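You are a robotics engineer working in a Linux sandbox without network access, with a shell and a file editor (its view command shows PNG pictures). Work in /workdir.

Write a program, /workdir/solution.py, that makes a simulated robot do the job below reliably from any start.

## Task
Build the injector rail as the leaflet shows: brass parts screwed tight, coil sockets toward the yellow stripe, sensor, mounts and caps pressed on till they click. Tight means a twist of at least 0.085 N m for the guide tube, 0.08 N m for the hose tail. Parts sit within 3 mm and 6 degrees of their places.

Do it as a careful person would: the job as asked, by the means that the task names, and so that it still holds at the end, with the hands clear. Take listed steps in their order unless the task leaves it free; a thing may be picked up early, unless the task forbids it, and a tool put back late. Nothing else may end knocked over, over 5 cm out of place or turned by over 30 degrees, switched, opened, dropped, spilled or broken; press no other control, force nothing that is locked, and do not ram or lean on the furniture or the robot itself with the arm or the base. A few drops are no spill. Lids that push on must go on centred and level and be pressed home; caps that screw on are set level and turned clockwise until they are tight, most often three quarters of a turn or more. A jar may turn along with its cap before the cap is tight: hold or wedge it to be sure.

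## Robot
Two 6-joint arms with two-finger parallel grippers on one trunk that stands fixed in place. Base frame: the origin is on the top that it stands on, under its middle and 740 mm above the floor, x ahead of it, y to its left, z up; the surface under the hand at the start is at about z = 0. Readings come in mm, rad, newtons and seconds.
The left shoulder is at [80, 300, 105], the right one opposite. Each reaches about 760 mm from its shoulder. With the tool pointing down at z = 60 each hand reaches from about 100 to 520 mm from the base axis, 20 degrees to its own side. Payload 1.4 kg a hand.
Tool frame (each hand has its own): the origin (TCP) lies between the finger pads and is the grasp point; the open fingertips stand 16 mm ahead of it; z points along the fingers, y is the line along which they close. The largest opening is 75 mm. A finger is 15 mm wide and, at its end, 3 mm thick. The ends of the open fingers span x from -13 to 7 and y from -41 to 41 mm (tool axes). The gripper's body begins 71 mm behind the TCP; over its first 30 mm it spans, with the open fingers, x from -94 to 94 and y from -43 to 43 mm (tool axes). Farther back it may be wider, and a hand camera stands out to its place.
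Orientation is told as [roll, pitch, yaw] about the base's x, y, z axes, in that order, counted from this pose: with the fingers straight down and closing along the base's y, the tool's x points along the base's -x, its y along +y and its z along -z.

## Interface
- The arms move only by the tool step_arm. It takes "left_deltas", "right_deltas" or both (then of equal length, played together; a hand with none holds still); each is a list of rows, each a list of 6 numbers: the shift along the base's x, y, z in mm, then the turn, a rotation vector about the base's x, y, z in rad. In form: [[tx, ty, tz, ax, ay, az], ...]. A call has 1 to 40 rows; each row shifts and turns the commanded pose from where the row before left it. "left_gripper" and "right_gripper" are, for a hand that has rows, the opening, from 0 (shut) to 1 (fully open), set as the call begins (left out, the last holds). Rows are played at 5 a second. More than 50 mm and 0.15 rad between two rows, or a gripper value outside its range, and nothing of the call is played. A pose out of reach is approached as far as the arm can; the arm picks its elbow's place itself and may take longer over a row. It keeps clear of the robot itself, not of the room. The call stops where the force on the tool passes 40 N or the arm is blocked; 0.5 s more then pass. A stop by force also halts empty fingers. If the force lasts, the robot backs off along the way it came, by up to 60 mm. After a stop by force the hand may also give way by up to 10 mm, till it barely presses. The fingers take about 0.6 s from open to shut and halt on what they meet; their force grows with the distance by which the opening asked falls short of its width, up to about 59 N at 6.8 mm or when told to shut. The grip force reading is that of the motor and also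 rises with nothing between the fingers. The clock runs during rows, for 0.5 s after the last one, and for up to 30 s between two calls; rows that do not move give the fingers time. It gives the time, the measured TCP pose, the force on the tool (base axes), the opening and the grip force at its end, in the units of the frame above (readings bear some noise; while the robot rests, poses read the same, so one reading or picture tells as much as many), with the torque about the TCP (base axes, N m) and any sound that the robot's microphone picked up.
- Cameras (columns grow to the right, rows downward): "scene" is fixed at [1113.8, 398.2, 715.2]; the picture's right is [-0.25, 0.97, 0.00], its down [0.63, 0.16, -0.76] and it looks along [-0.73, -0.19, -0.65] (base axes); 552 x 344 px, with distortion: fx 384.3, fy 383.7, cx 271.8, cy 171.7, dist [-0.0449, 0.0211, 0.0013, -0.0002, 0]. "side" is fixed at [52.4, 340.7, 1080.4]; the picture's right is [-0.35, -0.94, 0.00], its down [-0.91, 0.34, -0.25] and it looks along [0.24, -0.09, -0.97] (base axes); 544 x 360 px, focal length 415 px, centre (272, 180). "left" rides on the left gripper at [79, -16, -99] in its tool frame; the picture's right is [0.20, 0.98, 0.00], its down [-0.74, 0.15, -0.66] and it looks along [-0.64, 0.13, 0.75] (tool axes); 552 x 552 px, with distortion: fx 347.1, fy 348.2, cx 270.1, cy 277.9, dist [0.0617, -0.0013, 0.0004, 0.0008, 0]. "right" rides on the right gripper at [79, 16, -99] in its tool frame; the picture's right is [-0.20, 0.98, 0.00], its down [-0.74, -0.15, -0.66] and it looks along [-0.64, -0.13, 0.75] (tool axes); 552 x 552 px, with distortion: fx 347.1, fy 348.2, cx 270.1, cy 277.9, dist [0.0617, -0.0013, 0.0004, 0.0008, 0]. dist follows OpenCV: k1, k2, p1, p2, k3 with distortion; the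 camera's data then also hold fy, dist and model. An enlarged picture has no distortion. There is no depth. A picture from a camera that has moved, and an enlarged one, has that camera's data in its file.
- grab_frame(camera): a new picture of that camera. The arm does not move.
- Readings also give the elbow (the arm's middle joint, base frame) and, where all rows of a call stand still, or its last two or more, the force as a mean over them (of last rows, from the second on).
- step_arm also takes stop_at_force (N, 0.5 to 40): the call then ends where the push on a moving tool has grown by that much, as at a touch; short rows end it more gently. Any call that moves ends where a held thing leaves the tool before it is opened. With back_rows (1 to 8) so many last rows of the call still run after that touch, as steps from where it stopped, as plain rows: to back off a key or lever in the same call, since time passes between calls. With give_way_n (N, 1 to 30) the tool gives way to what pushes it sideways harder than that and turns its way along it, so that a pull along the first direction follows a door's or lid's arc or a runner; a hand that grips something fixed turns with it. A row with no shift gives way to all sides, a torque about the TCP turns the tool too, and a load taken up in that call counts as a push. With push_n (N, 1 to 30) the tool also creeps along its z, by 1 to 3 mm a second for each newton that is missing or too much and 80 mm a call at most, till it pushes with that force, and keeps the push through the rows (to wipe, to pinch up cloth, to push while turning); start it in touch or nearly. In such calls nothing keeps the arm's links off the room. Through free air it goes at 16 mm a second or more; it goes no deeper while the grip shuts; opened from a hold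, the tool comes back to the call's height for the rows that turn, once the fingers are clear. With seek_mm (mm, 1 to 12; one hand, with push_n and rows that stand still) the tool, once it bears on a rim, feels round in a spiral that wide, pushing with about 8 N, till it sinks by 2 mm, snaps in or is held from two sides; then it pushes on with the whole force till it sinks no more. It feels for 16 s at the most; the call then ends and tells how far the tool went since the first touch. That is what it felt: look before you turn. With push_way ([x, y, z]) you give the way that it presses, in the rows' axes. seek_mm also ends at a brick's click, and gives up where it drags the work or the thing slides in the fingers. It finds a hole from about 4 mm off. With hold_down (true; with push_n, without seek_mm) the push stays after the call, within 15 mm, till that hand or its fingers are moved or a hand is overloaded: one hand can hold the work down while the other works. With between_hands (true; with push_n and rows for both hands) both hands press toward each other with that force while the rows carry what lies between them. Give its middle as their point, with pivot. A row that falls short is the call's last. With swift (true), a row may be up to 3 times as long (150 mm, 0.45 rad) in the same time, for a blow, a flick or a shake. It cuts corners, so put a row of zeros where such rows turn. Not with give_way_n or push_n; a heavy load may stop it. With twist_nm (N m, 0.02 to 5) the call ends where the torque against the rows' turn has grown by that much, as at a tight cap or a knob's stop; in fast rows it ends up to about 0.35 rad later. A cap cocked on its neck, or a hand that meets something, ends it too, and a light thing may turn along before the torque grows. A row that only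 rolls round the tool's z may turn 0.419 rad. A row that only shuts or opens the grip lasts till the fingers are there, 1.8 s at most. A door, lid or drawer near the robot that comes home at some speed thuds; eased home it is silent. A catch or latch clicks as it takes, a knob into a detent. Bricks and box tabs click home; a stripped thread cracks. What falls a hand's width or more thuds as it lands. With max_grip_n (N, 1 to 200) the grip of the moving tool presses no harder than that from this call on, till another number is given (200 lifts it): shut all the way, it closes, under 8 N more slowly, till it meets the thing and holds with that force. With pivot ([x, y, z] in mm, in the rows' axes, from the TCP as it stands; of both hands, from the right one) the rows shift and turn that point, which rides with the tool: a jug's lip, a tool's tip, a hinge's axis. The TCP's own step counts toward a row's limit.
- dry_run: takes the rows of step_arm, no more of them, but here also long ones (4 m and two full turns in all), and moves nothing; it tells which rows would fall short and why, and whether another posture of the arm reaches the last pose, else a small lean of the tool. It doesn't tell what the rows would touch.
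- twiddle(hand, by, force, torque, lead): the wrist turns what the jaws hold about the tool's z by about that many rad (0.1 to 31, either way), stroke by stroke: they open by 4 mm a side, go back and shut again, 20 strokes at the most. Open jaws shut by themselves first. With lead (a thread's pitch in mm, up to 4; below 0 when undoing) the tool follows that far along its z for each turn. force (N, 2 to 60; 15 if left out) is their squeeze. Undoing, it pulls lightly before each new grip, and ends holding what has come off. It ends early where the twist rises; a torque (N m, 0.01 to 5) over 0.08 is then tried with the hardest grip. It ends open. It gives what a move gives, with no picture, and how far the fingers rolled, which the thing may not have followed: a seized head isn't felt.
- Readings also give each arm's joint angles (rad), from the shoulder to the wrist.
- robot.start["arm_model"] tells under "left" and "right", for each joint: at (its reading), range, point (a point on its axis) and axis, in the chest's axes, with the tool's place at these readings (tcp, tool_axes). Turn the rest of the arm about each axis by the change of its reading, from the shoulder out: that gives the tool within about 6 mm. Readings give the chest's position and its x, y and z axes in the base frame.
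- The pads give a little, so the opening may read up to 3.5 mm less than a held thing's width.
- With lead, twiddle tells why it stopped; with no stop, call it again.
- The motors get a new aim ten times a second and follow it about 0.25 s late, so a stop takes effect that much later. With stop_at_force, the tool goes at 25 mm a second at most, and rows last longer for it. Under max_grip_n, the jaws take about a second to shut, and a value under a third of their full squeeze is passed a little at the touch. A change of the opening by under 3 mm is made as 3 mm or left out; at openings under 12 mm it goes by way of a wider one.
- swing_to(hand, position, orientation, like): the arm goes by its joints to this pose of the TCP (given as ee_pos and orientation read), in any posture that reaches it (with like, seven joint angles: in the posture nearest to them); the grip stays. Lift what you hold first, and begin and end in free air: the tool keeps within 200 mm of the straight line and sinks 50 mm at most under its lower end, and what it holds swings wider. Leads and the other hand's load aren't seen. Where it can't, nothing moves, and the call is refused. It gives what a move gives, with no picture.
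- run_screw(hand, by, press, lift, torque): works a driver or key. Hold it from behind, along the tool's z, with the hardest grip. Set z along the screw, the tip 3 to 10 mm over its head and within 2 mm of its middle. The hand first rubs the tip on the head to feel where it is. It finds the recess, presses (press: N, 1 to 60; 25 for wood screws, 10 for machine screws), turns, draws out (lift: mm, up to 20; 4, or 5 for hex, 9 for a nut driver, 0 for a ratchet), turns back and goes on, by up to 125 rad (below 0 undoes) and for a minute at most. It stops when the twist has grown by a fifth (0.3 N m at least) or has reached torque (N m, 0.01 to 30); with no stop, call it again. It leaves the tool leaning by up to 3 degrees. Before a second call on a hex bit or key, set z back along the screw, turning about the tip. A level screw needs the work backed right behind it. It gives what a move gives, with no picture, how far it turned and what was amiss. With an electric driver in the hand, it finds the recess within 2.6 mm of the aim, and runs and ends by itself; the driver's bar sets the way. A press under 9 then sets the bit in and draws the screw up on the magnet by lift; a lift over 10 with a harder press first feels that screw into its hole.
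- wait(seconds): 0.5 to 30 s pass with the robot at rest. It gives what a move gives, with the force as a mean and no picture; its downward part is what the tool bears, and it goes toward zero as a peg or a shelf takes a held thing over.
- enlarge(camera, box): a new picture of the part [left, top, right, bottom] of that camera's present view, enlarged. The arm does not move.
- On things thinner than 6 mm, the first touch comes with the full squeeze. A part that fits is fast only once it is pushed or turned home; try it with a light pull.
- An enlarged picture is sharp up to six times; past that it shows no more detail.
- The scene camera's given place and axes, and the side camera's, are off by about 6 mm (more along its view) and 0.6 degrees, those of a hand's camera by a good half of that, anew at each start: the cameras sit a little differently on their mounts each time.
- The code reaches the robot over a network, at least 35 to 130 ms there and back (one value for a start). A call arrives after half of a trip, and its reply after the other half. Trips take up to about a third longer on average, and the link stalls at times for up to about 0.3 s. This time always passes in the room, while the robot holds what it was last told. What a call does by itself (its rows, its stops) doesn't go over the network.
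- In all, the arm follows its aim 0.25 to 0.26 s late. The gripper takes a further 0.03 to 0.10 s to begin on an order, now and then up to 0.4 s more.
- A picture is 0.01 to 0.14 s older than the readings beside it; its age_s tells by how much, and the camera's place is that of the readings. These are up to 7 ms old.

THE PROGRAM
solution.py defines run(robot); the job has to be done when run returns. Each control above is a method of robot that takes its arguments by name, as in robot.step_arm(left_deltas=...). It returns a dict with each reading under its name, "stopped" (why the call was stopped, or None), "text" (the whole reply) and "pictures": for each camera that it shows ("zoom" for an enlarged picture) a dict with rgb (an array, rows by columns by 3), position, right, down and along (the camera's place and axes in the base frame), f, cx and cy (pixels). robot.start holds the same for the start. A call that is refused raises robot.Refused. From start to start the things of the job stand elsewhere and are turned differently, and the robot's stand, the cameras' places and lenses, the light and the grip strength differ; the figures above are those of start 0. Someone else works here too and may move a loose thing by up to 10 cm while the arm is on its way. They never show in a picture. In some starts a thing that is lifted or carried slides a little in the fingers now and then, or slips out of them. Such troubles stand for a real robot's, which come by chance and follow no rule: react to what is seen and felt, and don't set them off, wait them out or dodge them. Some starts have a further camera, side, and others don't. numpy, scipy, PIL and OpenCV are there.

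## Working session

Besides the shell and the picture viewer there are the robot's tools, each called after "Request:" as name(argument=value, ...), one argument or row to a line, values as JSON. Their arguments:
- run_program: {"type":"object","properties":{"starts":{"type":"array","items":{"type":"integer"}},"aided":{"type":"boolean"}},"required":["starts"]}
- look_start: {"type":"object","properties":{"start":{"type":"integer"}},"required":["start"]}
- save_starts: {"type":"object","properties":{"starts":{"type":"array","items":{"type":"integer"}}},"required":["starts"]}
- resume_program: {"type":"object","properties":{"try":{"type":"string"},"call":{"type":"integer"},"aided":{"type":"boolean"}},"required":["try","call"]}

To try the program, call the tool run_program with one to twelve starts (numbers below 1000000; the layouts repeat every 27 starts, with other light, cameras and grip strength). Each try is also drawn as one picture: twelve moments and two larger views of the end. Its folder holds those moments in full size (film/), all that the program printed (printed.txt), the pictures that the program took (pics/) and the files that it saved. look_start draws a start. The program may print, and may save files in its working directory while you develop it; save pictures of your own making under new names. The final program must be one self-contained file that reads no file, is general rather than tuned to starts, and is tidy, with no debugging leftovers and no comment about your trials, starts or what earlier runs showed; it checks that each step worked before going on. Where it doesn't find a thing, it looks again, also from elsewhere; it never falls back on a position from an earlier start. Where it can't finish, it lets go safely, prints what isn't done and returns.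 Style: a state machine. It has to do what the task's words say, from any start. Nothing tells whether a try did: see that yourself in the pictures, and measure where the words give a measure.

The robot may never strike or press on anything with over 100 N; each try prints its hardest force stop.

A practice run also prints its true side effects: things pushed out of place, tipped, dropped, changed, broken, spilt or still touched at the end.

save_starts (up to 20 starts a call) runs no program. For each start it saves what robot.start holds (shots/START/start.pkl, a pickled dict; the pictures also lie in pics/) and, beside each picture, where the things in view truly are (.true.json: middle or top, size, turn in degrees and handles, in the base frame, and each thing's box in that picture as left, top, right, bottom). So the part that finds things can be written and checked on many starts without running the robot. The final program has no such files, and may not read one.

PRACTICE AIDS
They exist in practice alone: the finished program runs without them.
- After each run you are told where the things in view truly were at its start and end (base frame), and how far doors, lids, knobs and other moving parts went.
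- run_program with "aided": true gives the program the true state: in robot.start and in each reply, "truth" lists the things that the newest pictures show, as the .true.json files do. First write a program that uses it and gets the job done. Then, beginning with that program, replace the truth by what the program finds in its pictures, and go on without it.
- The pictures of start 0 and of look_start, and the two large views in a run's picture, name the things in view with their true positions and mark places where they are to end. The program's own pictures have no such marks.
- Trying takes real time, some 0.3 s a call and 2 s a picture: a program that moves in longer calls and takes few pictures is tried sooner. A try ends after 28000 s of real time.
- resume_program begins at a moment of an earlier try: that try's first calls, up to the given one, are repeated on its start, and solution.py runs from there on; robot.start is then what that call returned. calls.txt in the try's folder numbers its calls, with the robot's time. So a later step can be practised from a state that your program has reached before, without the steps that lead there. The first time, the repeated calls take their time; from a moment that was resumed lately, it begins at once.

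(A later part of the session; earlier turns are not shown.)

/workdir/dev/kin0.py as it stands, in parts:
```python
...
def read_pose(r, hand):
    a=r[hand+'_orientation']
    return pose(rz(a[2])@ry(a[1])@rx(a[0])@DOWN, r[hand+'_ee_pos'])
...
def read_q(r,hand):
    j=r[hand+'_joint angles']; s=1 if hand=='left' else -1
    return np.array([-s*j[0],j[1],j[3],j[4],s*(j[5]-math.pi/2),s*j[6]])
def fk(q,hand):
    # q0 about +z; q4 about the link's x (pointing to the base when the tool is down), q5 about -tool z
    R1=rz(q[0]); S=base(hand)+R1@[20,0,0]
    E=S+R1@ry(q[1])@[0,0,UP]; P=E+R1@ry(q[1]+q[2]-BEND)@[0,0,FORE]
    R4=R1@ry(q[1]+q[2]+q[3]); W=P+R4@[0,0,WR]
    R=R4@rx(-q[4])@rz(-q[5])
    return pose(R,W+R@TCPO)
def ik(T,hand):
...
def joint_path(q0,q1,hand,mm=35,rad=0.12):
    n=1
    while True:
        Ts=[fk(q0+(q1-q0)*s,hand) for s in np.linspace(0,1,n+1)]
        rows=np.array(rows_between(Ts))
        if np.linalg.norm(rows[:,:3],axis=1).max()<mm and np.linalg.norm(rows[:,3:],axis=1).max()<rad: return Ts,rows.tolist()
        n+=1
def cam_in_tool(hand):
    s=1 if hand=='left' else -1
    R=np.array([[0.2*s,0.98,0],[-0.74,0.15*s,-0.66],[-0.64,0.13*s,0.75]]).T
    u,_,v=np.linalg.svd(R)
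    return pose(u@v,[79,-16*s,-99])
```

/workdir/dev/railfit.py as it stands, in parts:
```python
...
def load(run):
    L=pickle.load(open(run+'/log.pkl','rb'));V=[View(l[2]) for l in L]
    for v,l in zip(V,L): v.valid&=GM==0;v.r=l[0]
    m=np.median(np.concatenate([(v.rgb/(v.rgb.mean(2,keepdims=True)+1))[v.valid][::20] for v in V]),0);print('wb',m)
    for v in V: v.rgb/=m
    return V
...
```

View /tmp/a.png

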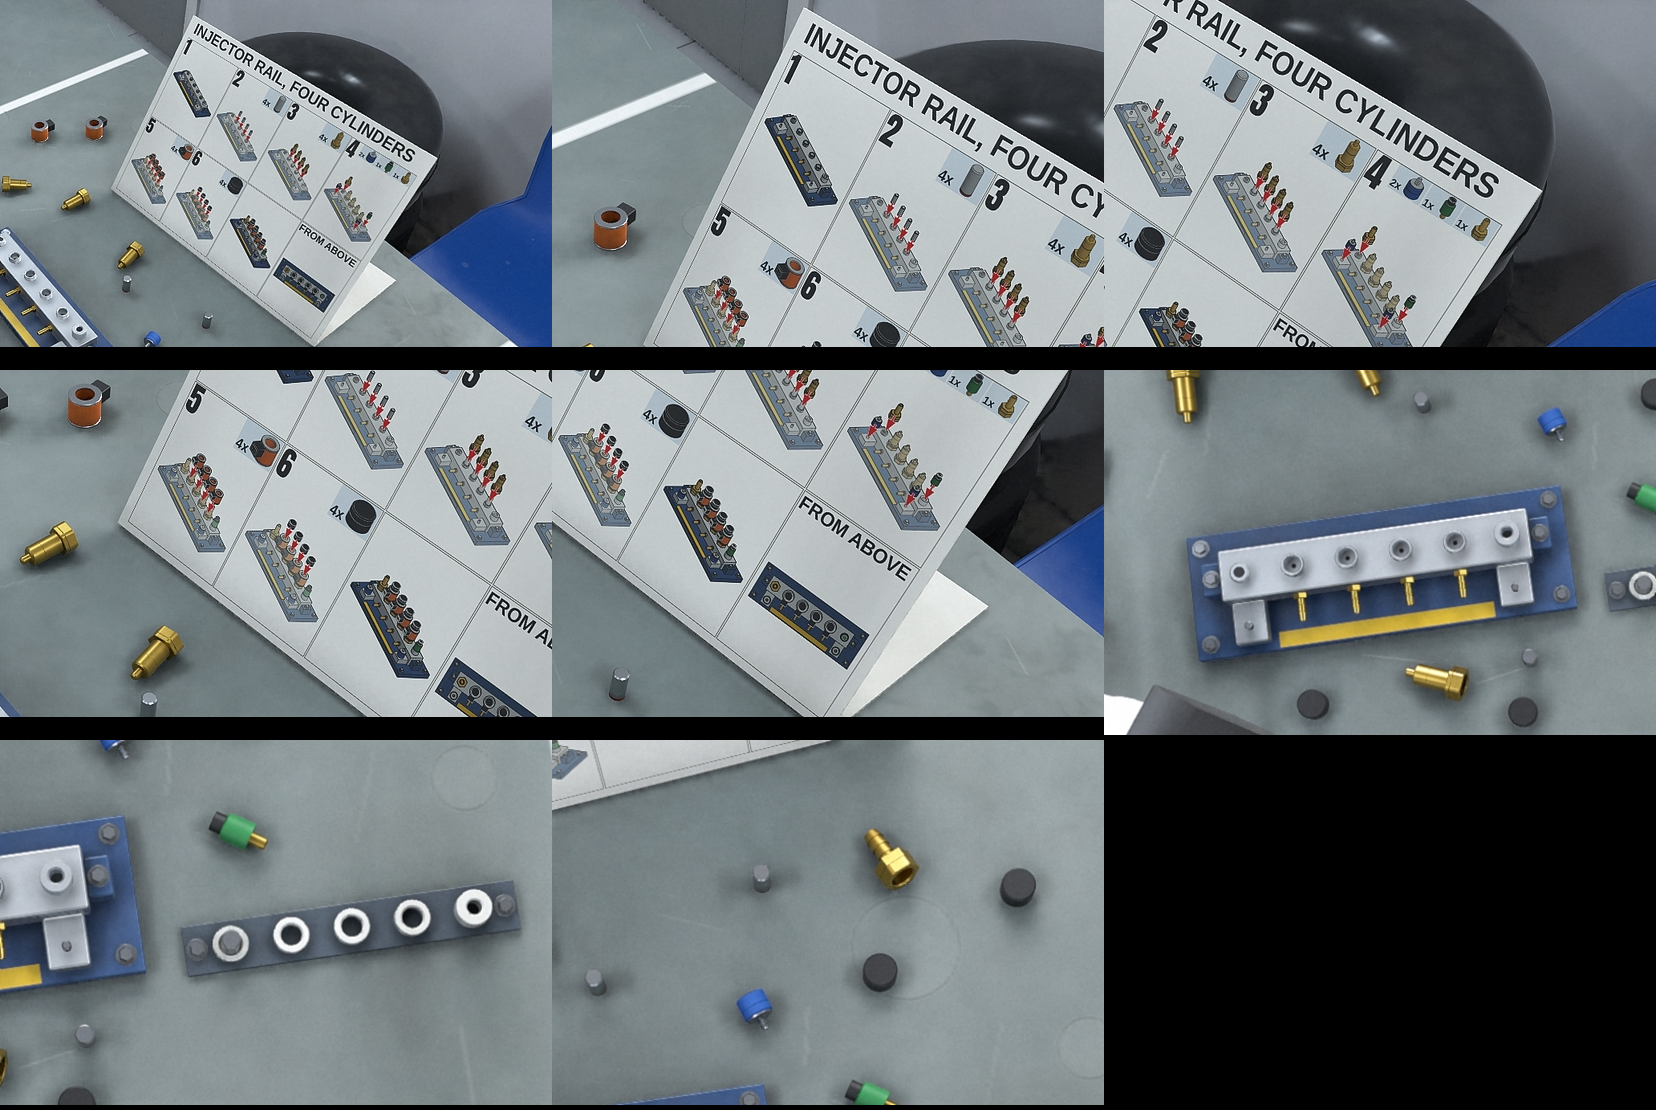

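View /tmp/b.png

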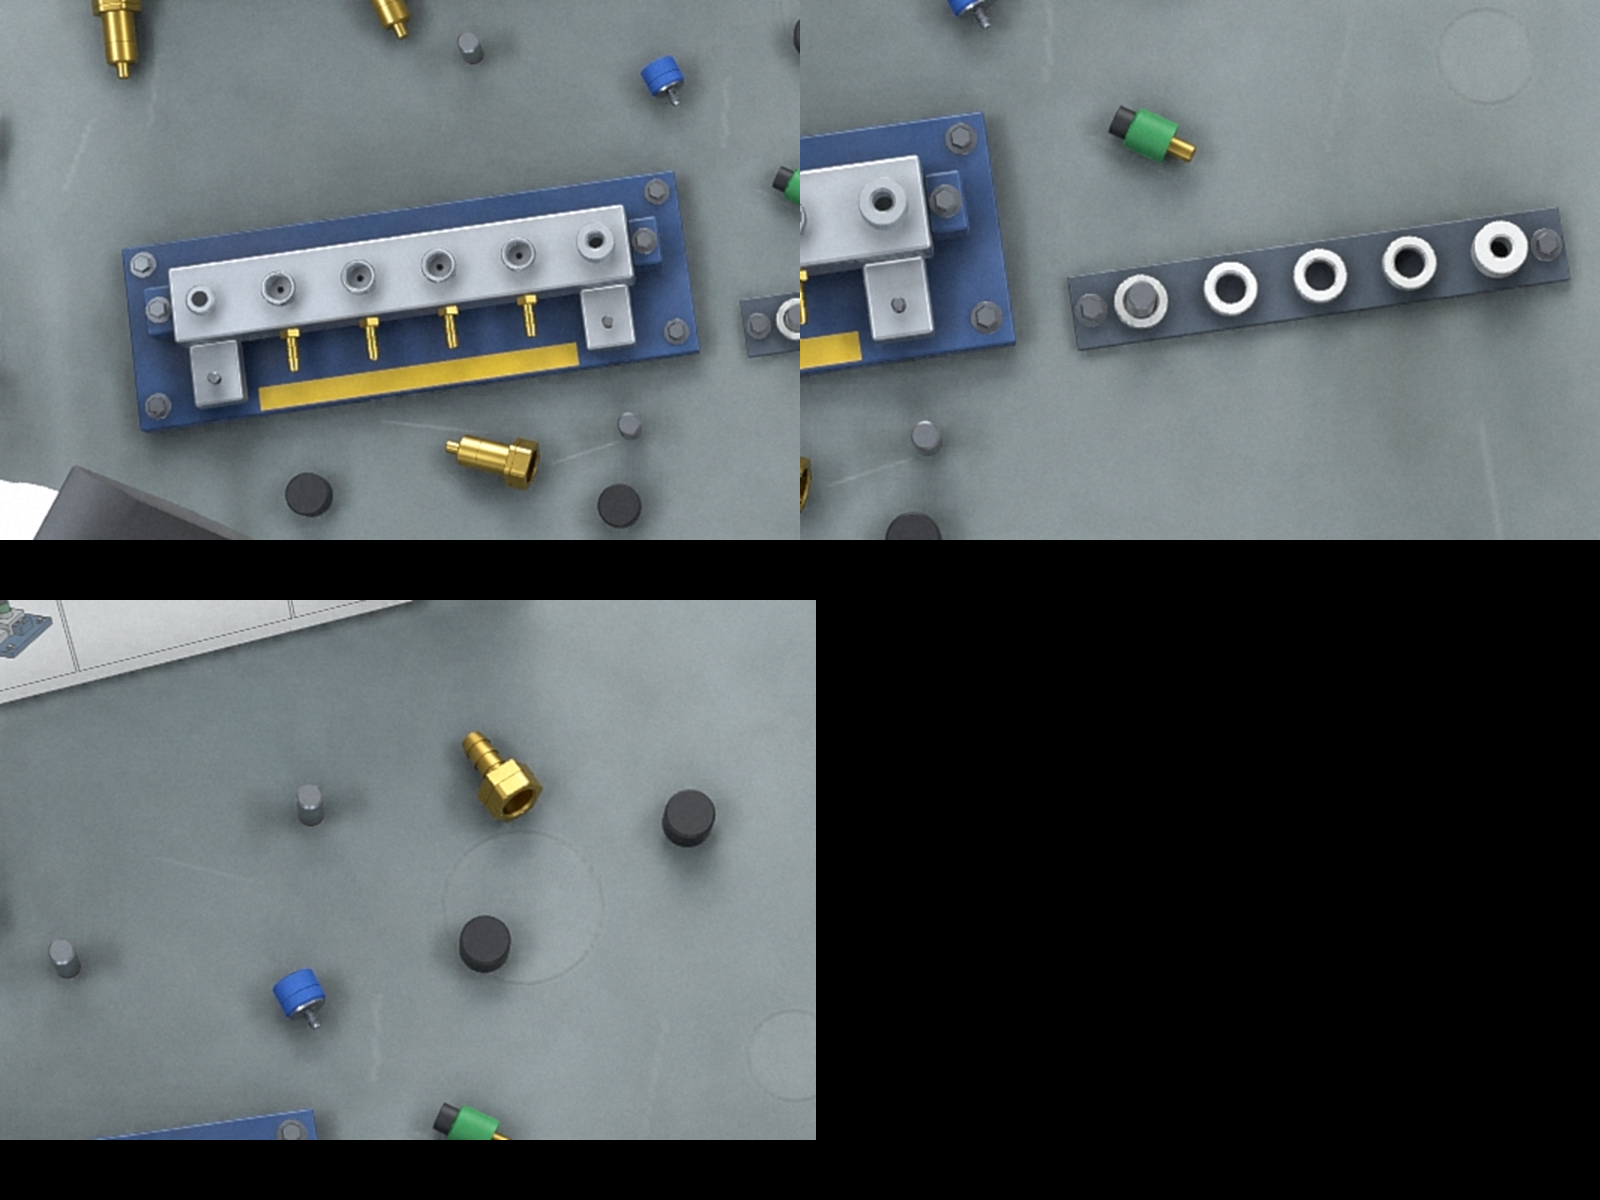

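```bash
cd /workdir && python3 -c "
import cv2,numpy as np
f=['runs/004_start0/pics/'+x for x in ['000_left.png','028_left.png','030_zoom.png','031_zoom.png','032_zoom.png','034_left.png']]
ims=[cv2.imread(x) for x in f]
ims=[cv2.copyMakeBorder(i,0,552-i.shape[0],0,552-i.shape[1],0) for i in ims]
cv2.imwrite('/tmp/b.png',np.vstack([np.hstack(ims[i*3:i*3+3]) for i in range(2)]))
"
```

```text
(no output)
```

View /tmp/b.png

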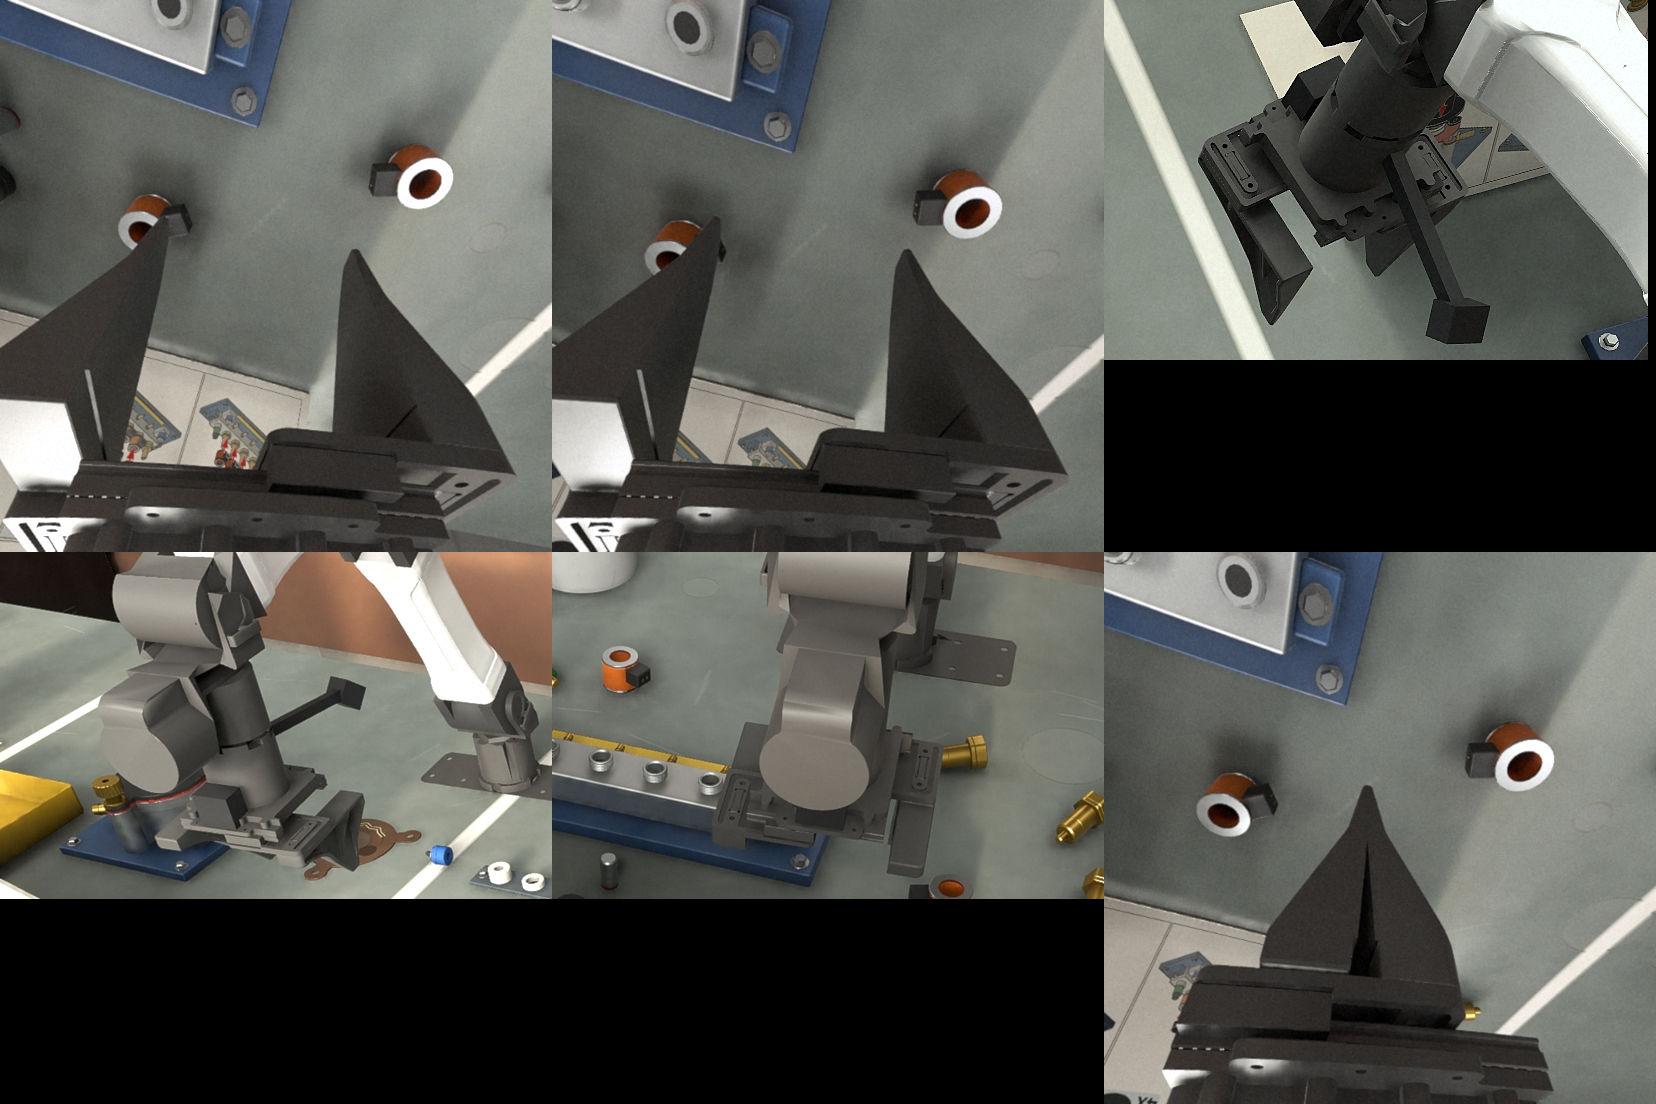

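```bash
cd /workdir && cat > /tmp/t.py <<'E'
exec(open('/workdir/dev/kin0.py').read())
np.set_printoptions(precision=2,suppress=True,linewidth=170)
X=cam_in_tool('left')
def foot(q,hand='left'):
    T=fk(q,hand);C=T@cam_in_tool(hand);o=[]
    for u,v in [(0,0),(276,0),(551,0),(0,276),(276,215),(551,276),(0,420),(551,420)]:
        d=C[:3,:3]@[(u-270)/347,(v-278)/347,1];o.append((C[:3,3]-d*C[2,3]/d[2])[:2].round()-[60,300] if d[2]<-.05 else None)
    return T[:3,3].round(),C[:3,3].round(),o
for q in ([0,-.35,1.75,1.45,.45,1.57],[0,-.35,1.75,1.45,-.45,1.57],[0,-.35,1.75,1.45,.45,-1.57],[0,-.1,1.45,1.45,.45,1.57],[0,-.1,1.45,1.45,-.45,1.57],[0,-.6,2.15,1.45,-.45,1.57],[0,-.3,1.65,1.45,0,0],[0,-.6,2.2,1.47,0,0],[0,.1,1.15,1.47,0,0]):
    a=foot(np.array(q));print(q,a[0],a[1],' '.join(str(x) for x in a[2]))
E
python3 /tmp/t.py
python3 - <<'E'
import pickle,numpy as np,cv2
L=pickle.load(open('/workdir/dev/layouts.pkl','rb'))
im=np.full((900,1300,3),255,'u1')
col={'plunger':(128,128,128),'injector coil':(0,120,255),'coil cap':(0,0,0),'guide tube':(0,190,190)}
P=lambda x,y:(int(900-y),int(830-x))
for s in range(27):
    for t in L[s]:
        cv2.circle(im,P(*t['centre'][:2]),4,col.get(t['name'],(255,0,0)),-1)
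        if min(np.hypot(t['centre'][0]-60,t['centre'][1]-y) for y in(300,-300))>600: cv2.putText(im,str(s),P(*t['centre'][:2]),0,.5,(0,0,255))
for y in(300,-300):
    for r in(40,460,650): cv2.circle(im,P(60,y),r,(200,150,150))
cv2.imwrite('/tmp/a.png',im)
E
```

```text
[0, -0.35, 1.75, 1.45, 0.45, 1.57] [290. 333. 221.] [290. 219. 278.] [586. 176.] [306.  72.] [144.  11.] [1624. 1991.] [253. 322.] [-60. 213.] None [-452.  602.]
[0, -0.35, 1.75, 1.45, -0.45, 1.57] [279. 188. 258.] [259. 160. 381.] [ 620. -285.] [ 304. -312.] [  66. -333.] [627.  43.] [ 266. -111.] [ -15. -105.] [632. 277.] [-67.  44.]
[0, -0.35, 1.75, 1.45, 0.45, -1.57] [279. 412. 258.] [229. 440. 371.] [ 73. 238.] [290. 311.] [657. 434.] [70. 17.] [331. 109.] [891.  76.] [  68. -139.] [1111. -259.]
[0, -0.1, 1.45, 1.45, 0.45, 1.57] [361. 333. 251.] [358. 219. 308.] [735. 224.] [399.  91.] [219.  20.] [2378. 2985.] [338. 368.] [  7. 229.] None [-362.  593.]
[0, -0.1, 1.45, 1.45, -0.45, 1.57] [348. 188. 287.] [322. 160. 409.] [ 762. -305.] [ 396. -328.] [ 141. -344.] [770.  69.] [ 354. -108.] [  58. -104.] [776. 335.] [ 5. 51.]
[0, -0.6, 2.15, 1.45, -0.45, 1.57] [203. 188. 185.] [202. 160. 310.] [ 395. -242.] [ 179. -276.] [ -22. -308.] [399. -11.] [ 149. -117.] [-100. -109.] [402. 153.] [-153.   29.]
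[0, -0.3, 1.65, 1.45, 0, 0] [267. 300. 228.] [159. 284. 295.] [ 261. -211.] [217.  -9.] [177. 175.] [ 761. -433.] [447.  39.] [475. 477.] [ 4143. -1936.] [1475. 1488.]
[0, -0.6, 2.2, 1.47, 0, 0] [151. 300. 133.] [ 65. 284. 226.] [  59. -151.] [ 30. -11.] [  2. 125.] [ 279. -220.] [159.  17.] [172. 274.] [ 638. -334.] [438. 506.]
[0, 0.1, 1.15, 1.47, 0, 0] [378. 300. 265.] [266. 284. 323.] [ 418. -240.] [365.  -8.] [318. 198.] [1119. -574.] [654.  50.] [692. 586.] None [2647. 2617.]
```

View /tmp/a.png

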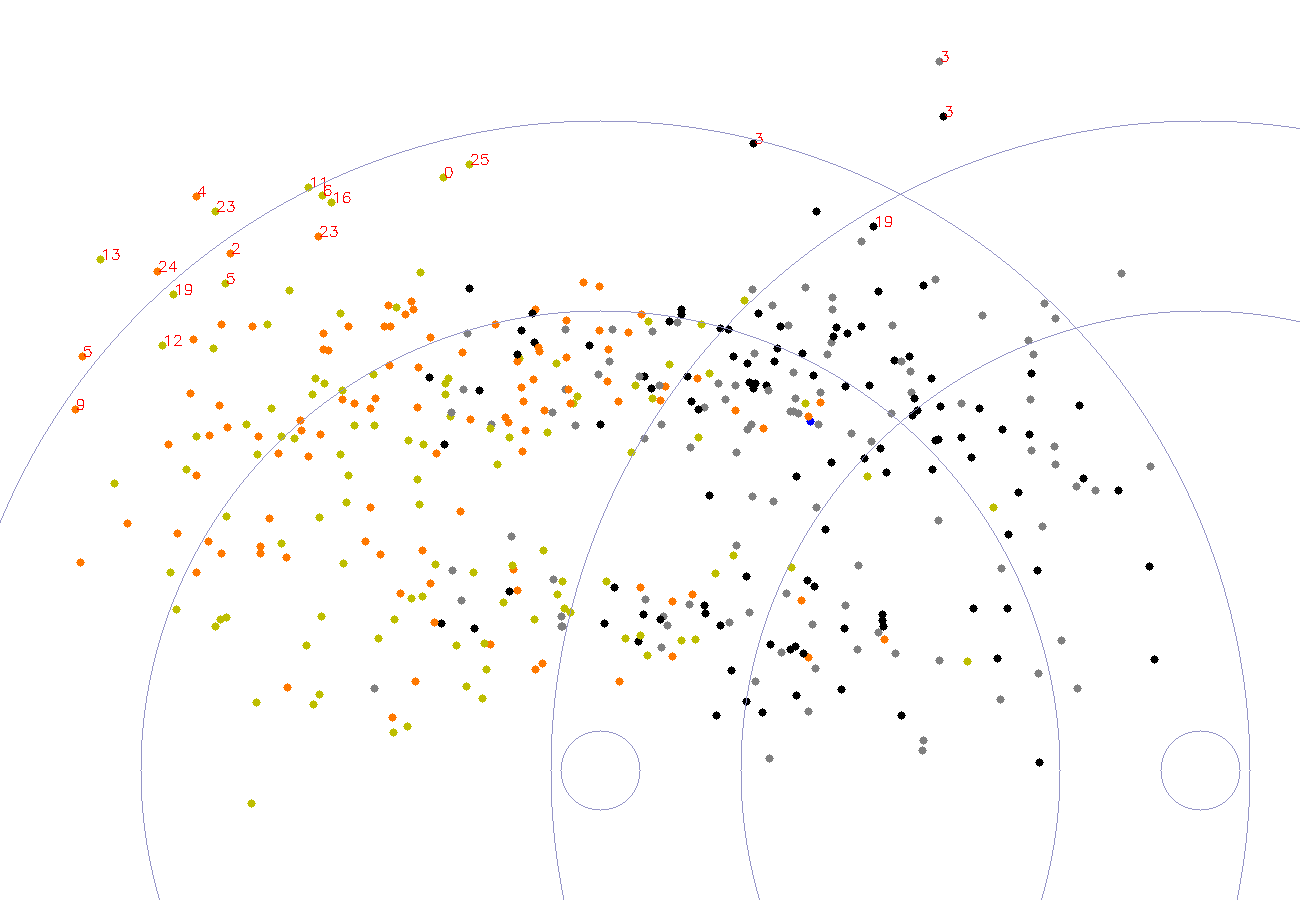

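```bash
cd /workdir && cat > dev/exp_survey.py <<'E'
def run(robot):
    r=robot.start; log=[]
    def move(h,qt,g=0.0):
        nonlocal r
        q0=ik(read_pose(r,h),h)
        Ts,rows=joint_path(q0,np.array(qt,float),h,45,0.14)
        for i in range(0,len(rows),39):
            r=robot.step_arm(**{h+'_deltas':rows[i:i+39]+[[0]*6]*(i+39>=len(rows)),h+'_gripper':g})
        if r['stopped']: print('stopped',qt,r['stopped'])
    def look(h,q,g=0.0):
        move(h,q,g)
        p=robot.grab_frame(camera=h)['pictures'][h]
        log.append((h,dict((k,v) for k,v in r.items() if k!='pictures'),np.array(q),p))
    for h in ('left','right'):
        q=read_q(r,h); move(h,[q[0],-.1,1.45,1.45,0,0],1.0)
    for a in (0,.4,.8): look('right',[a,-.1,1.45,1.45,.45,-1.57])
    for a in (1.2,.8,.4): look('right',[a,-.1,1.45,1.45,-.45,1.57])
    move('right',[-.3,-.6,1.9,1.45,0,0])
    for a in (1.8,1.4,1.0,.6,.2,-.2,-.6,-1.0): look('left',[a,-.1,1.45,1.45,-.45,1.57])
    for a in (-1.1,-.7,-.3,.1,.5,.9): look('left',[a,-.1,1.45,1.45,.45,-1.57])
    for a in (1.1,.6,.1,-.4,-.9): look('left',[a,-.3,1.65,1.45,0,0],1.0)
    pickle.dump(log,open('log.pkl','wb'))
E
cat dev/kin0.py dev/exp_survey.py > solution.py
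```

```text
(no output)
```

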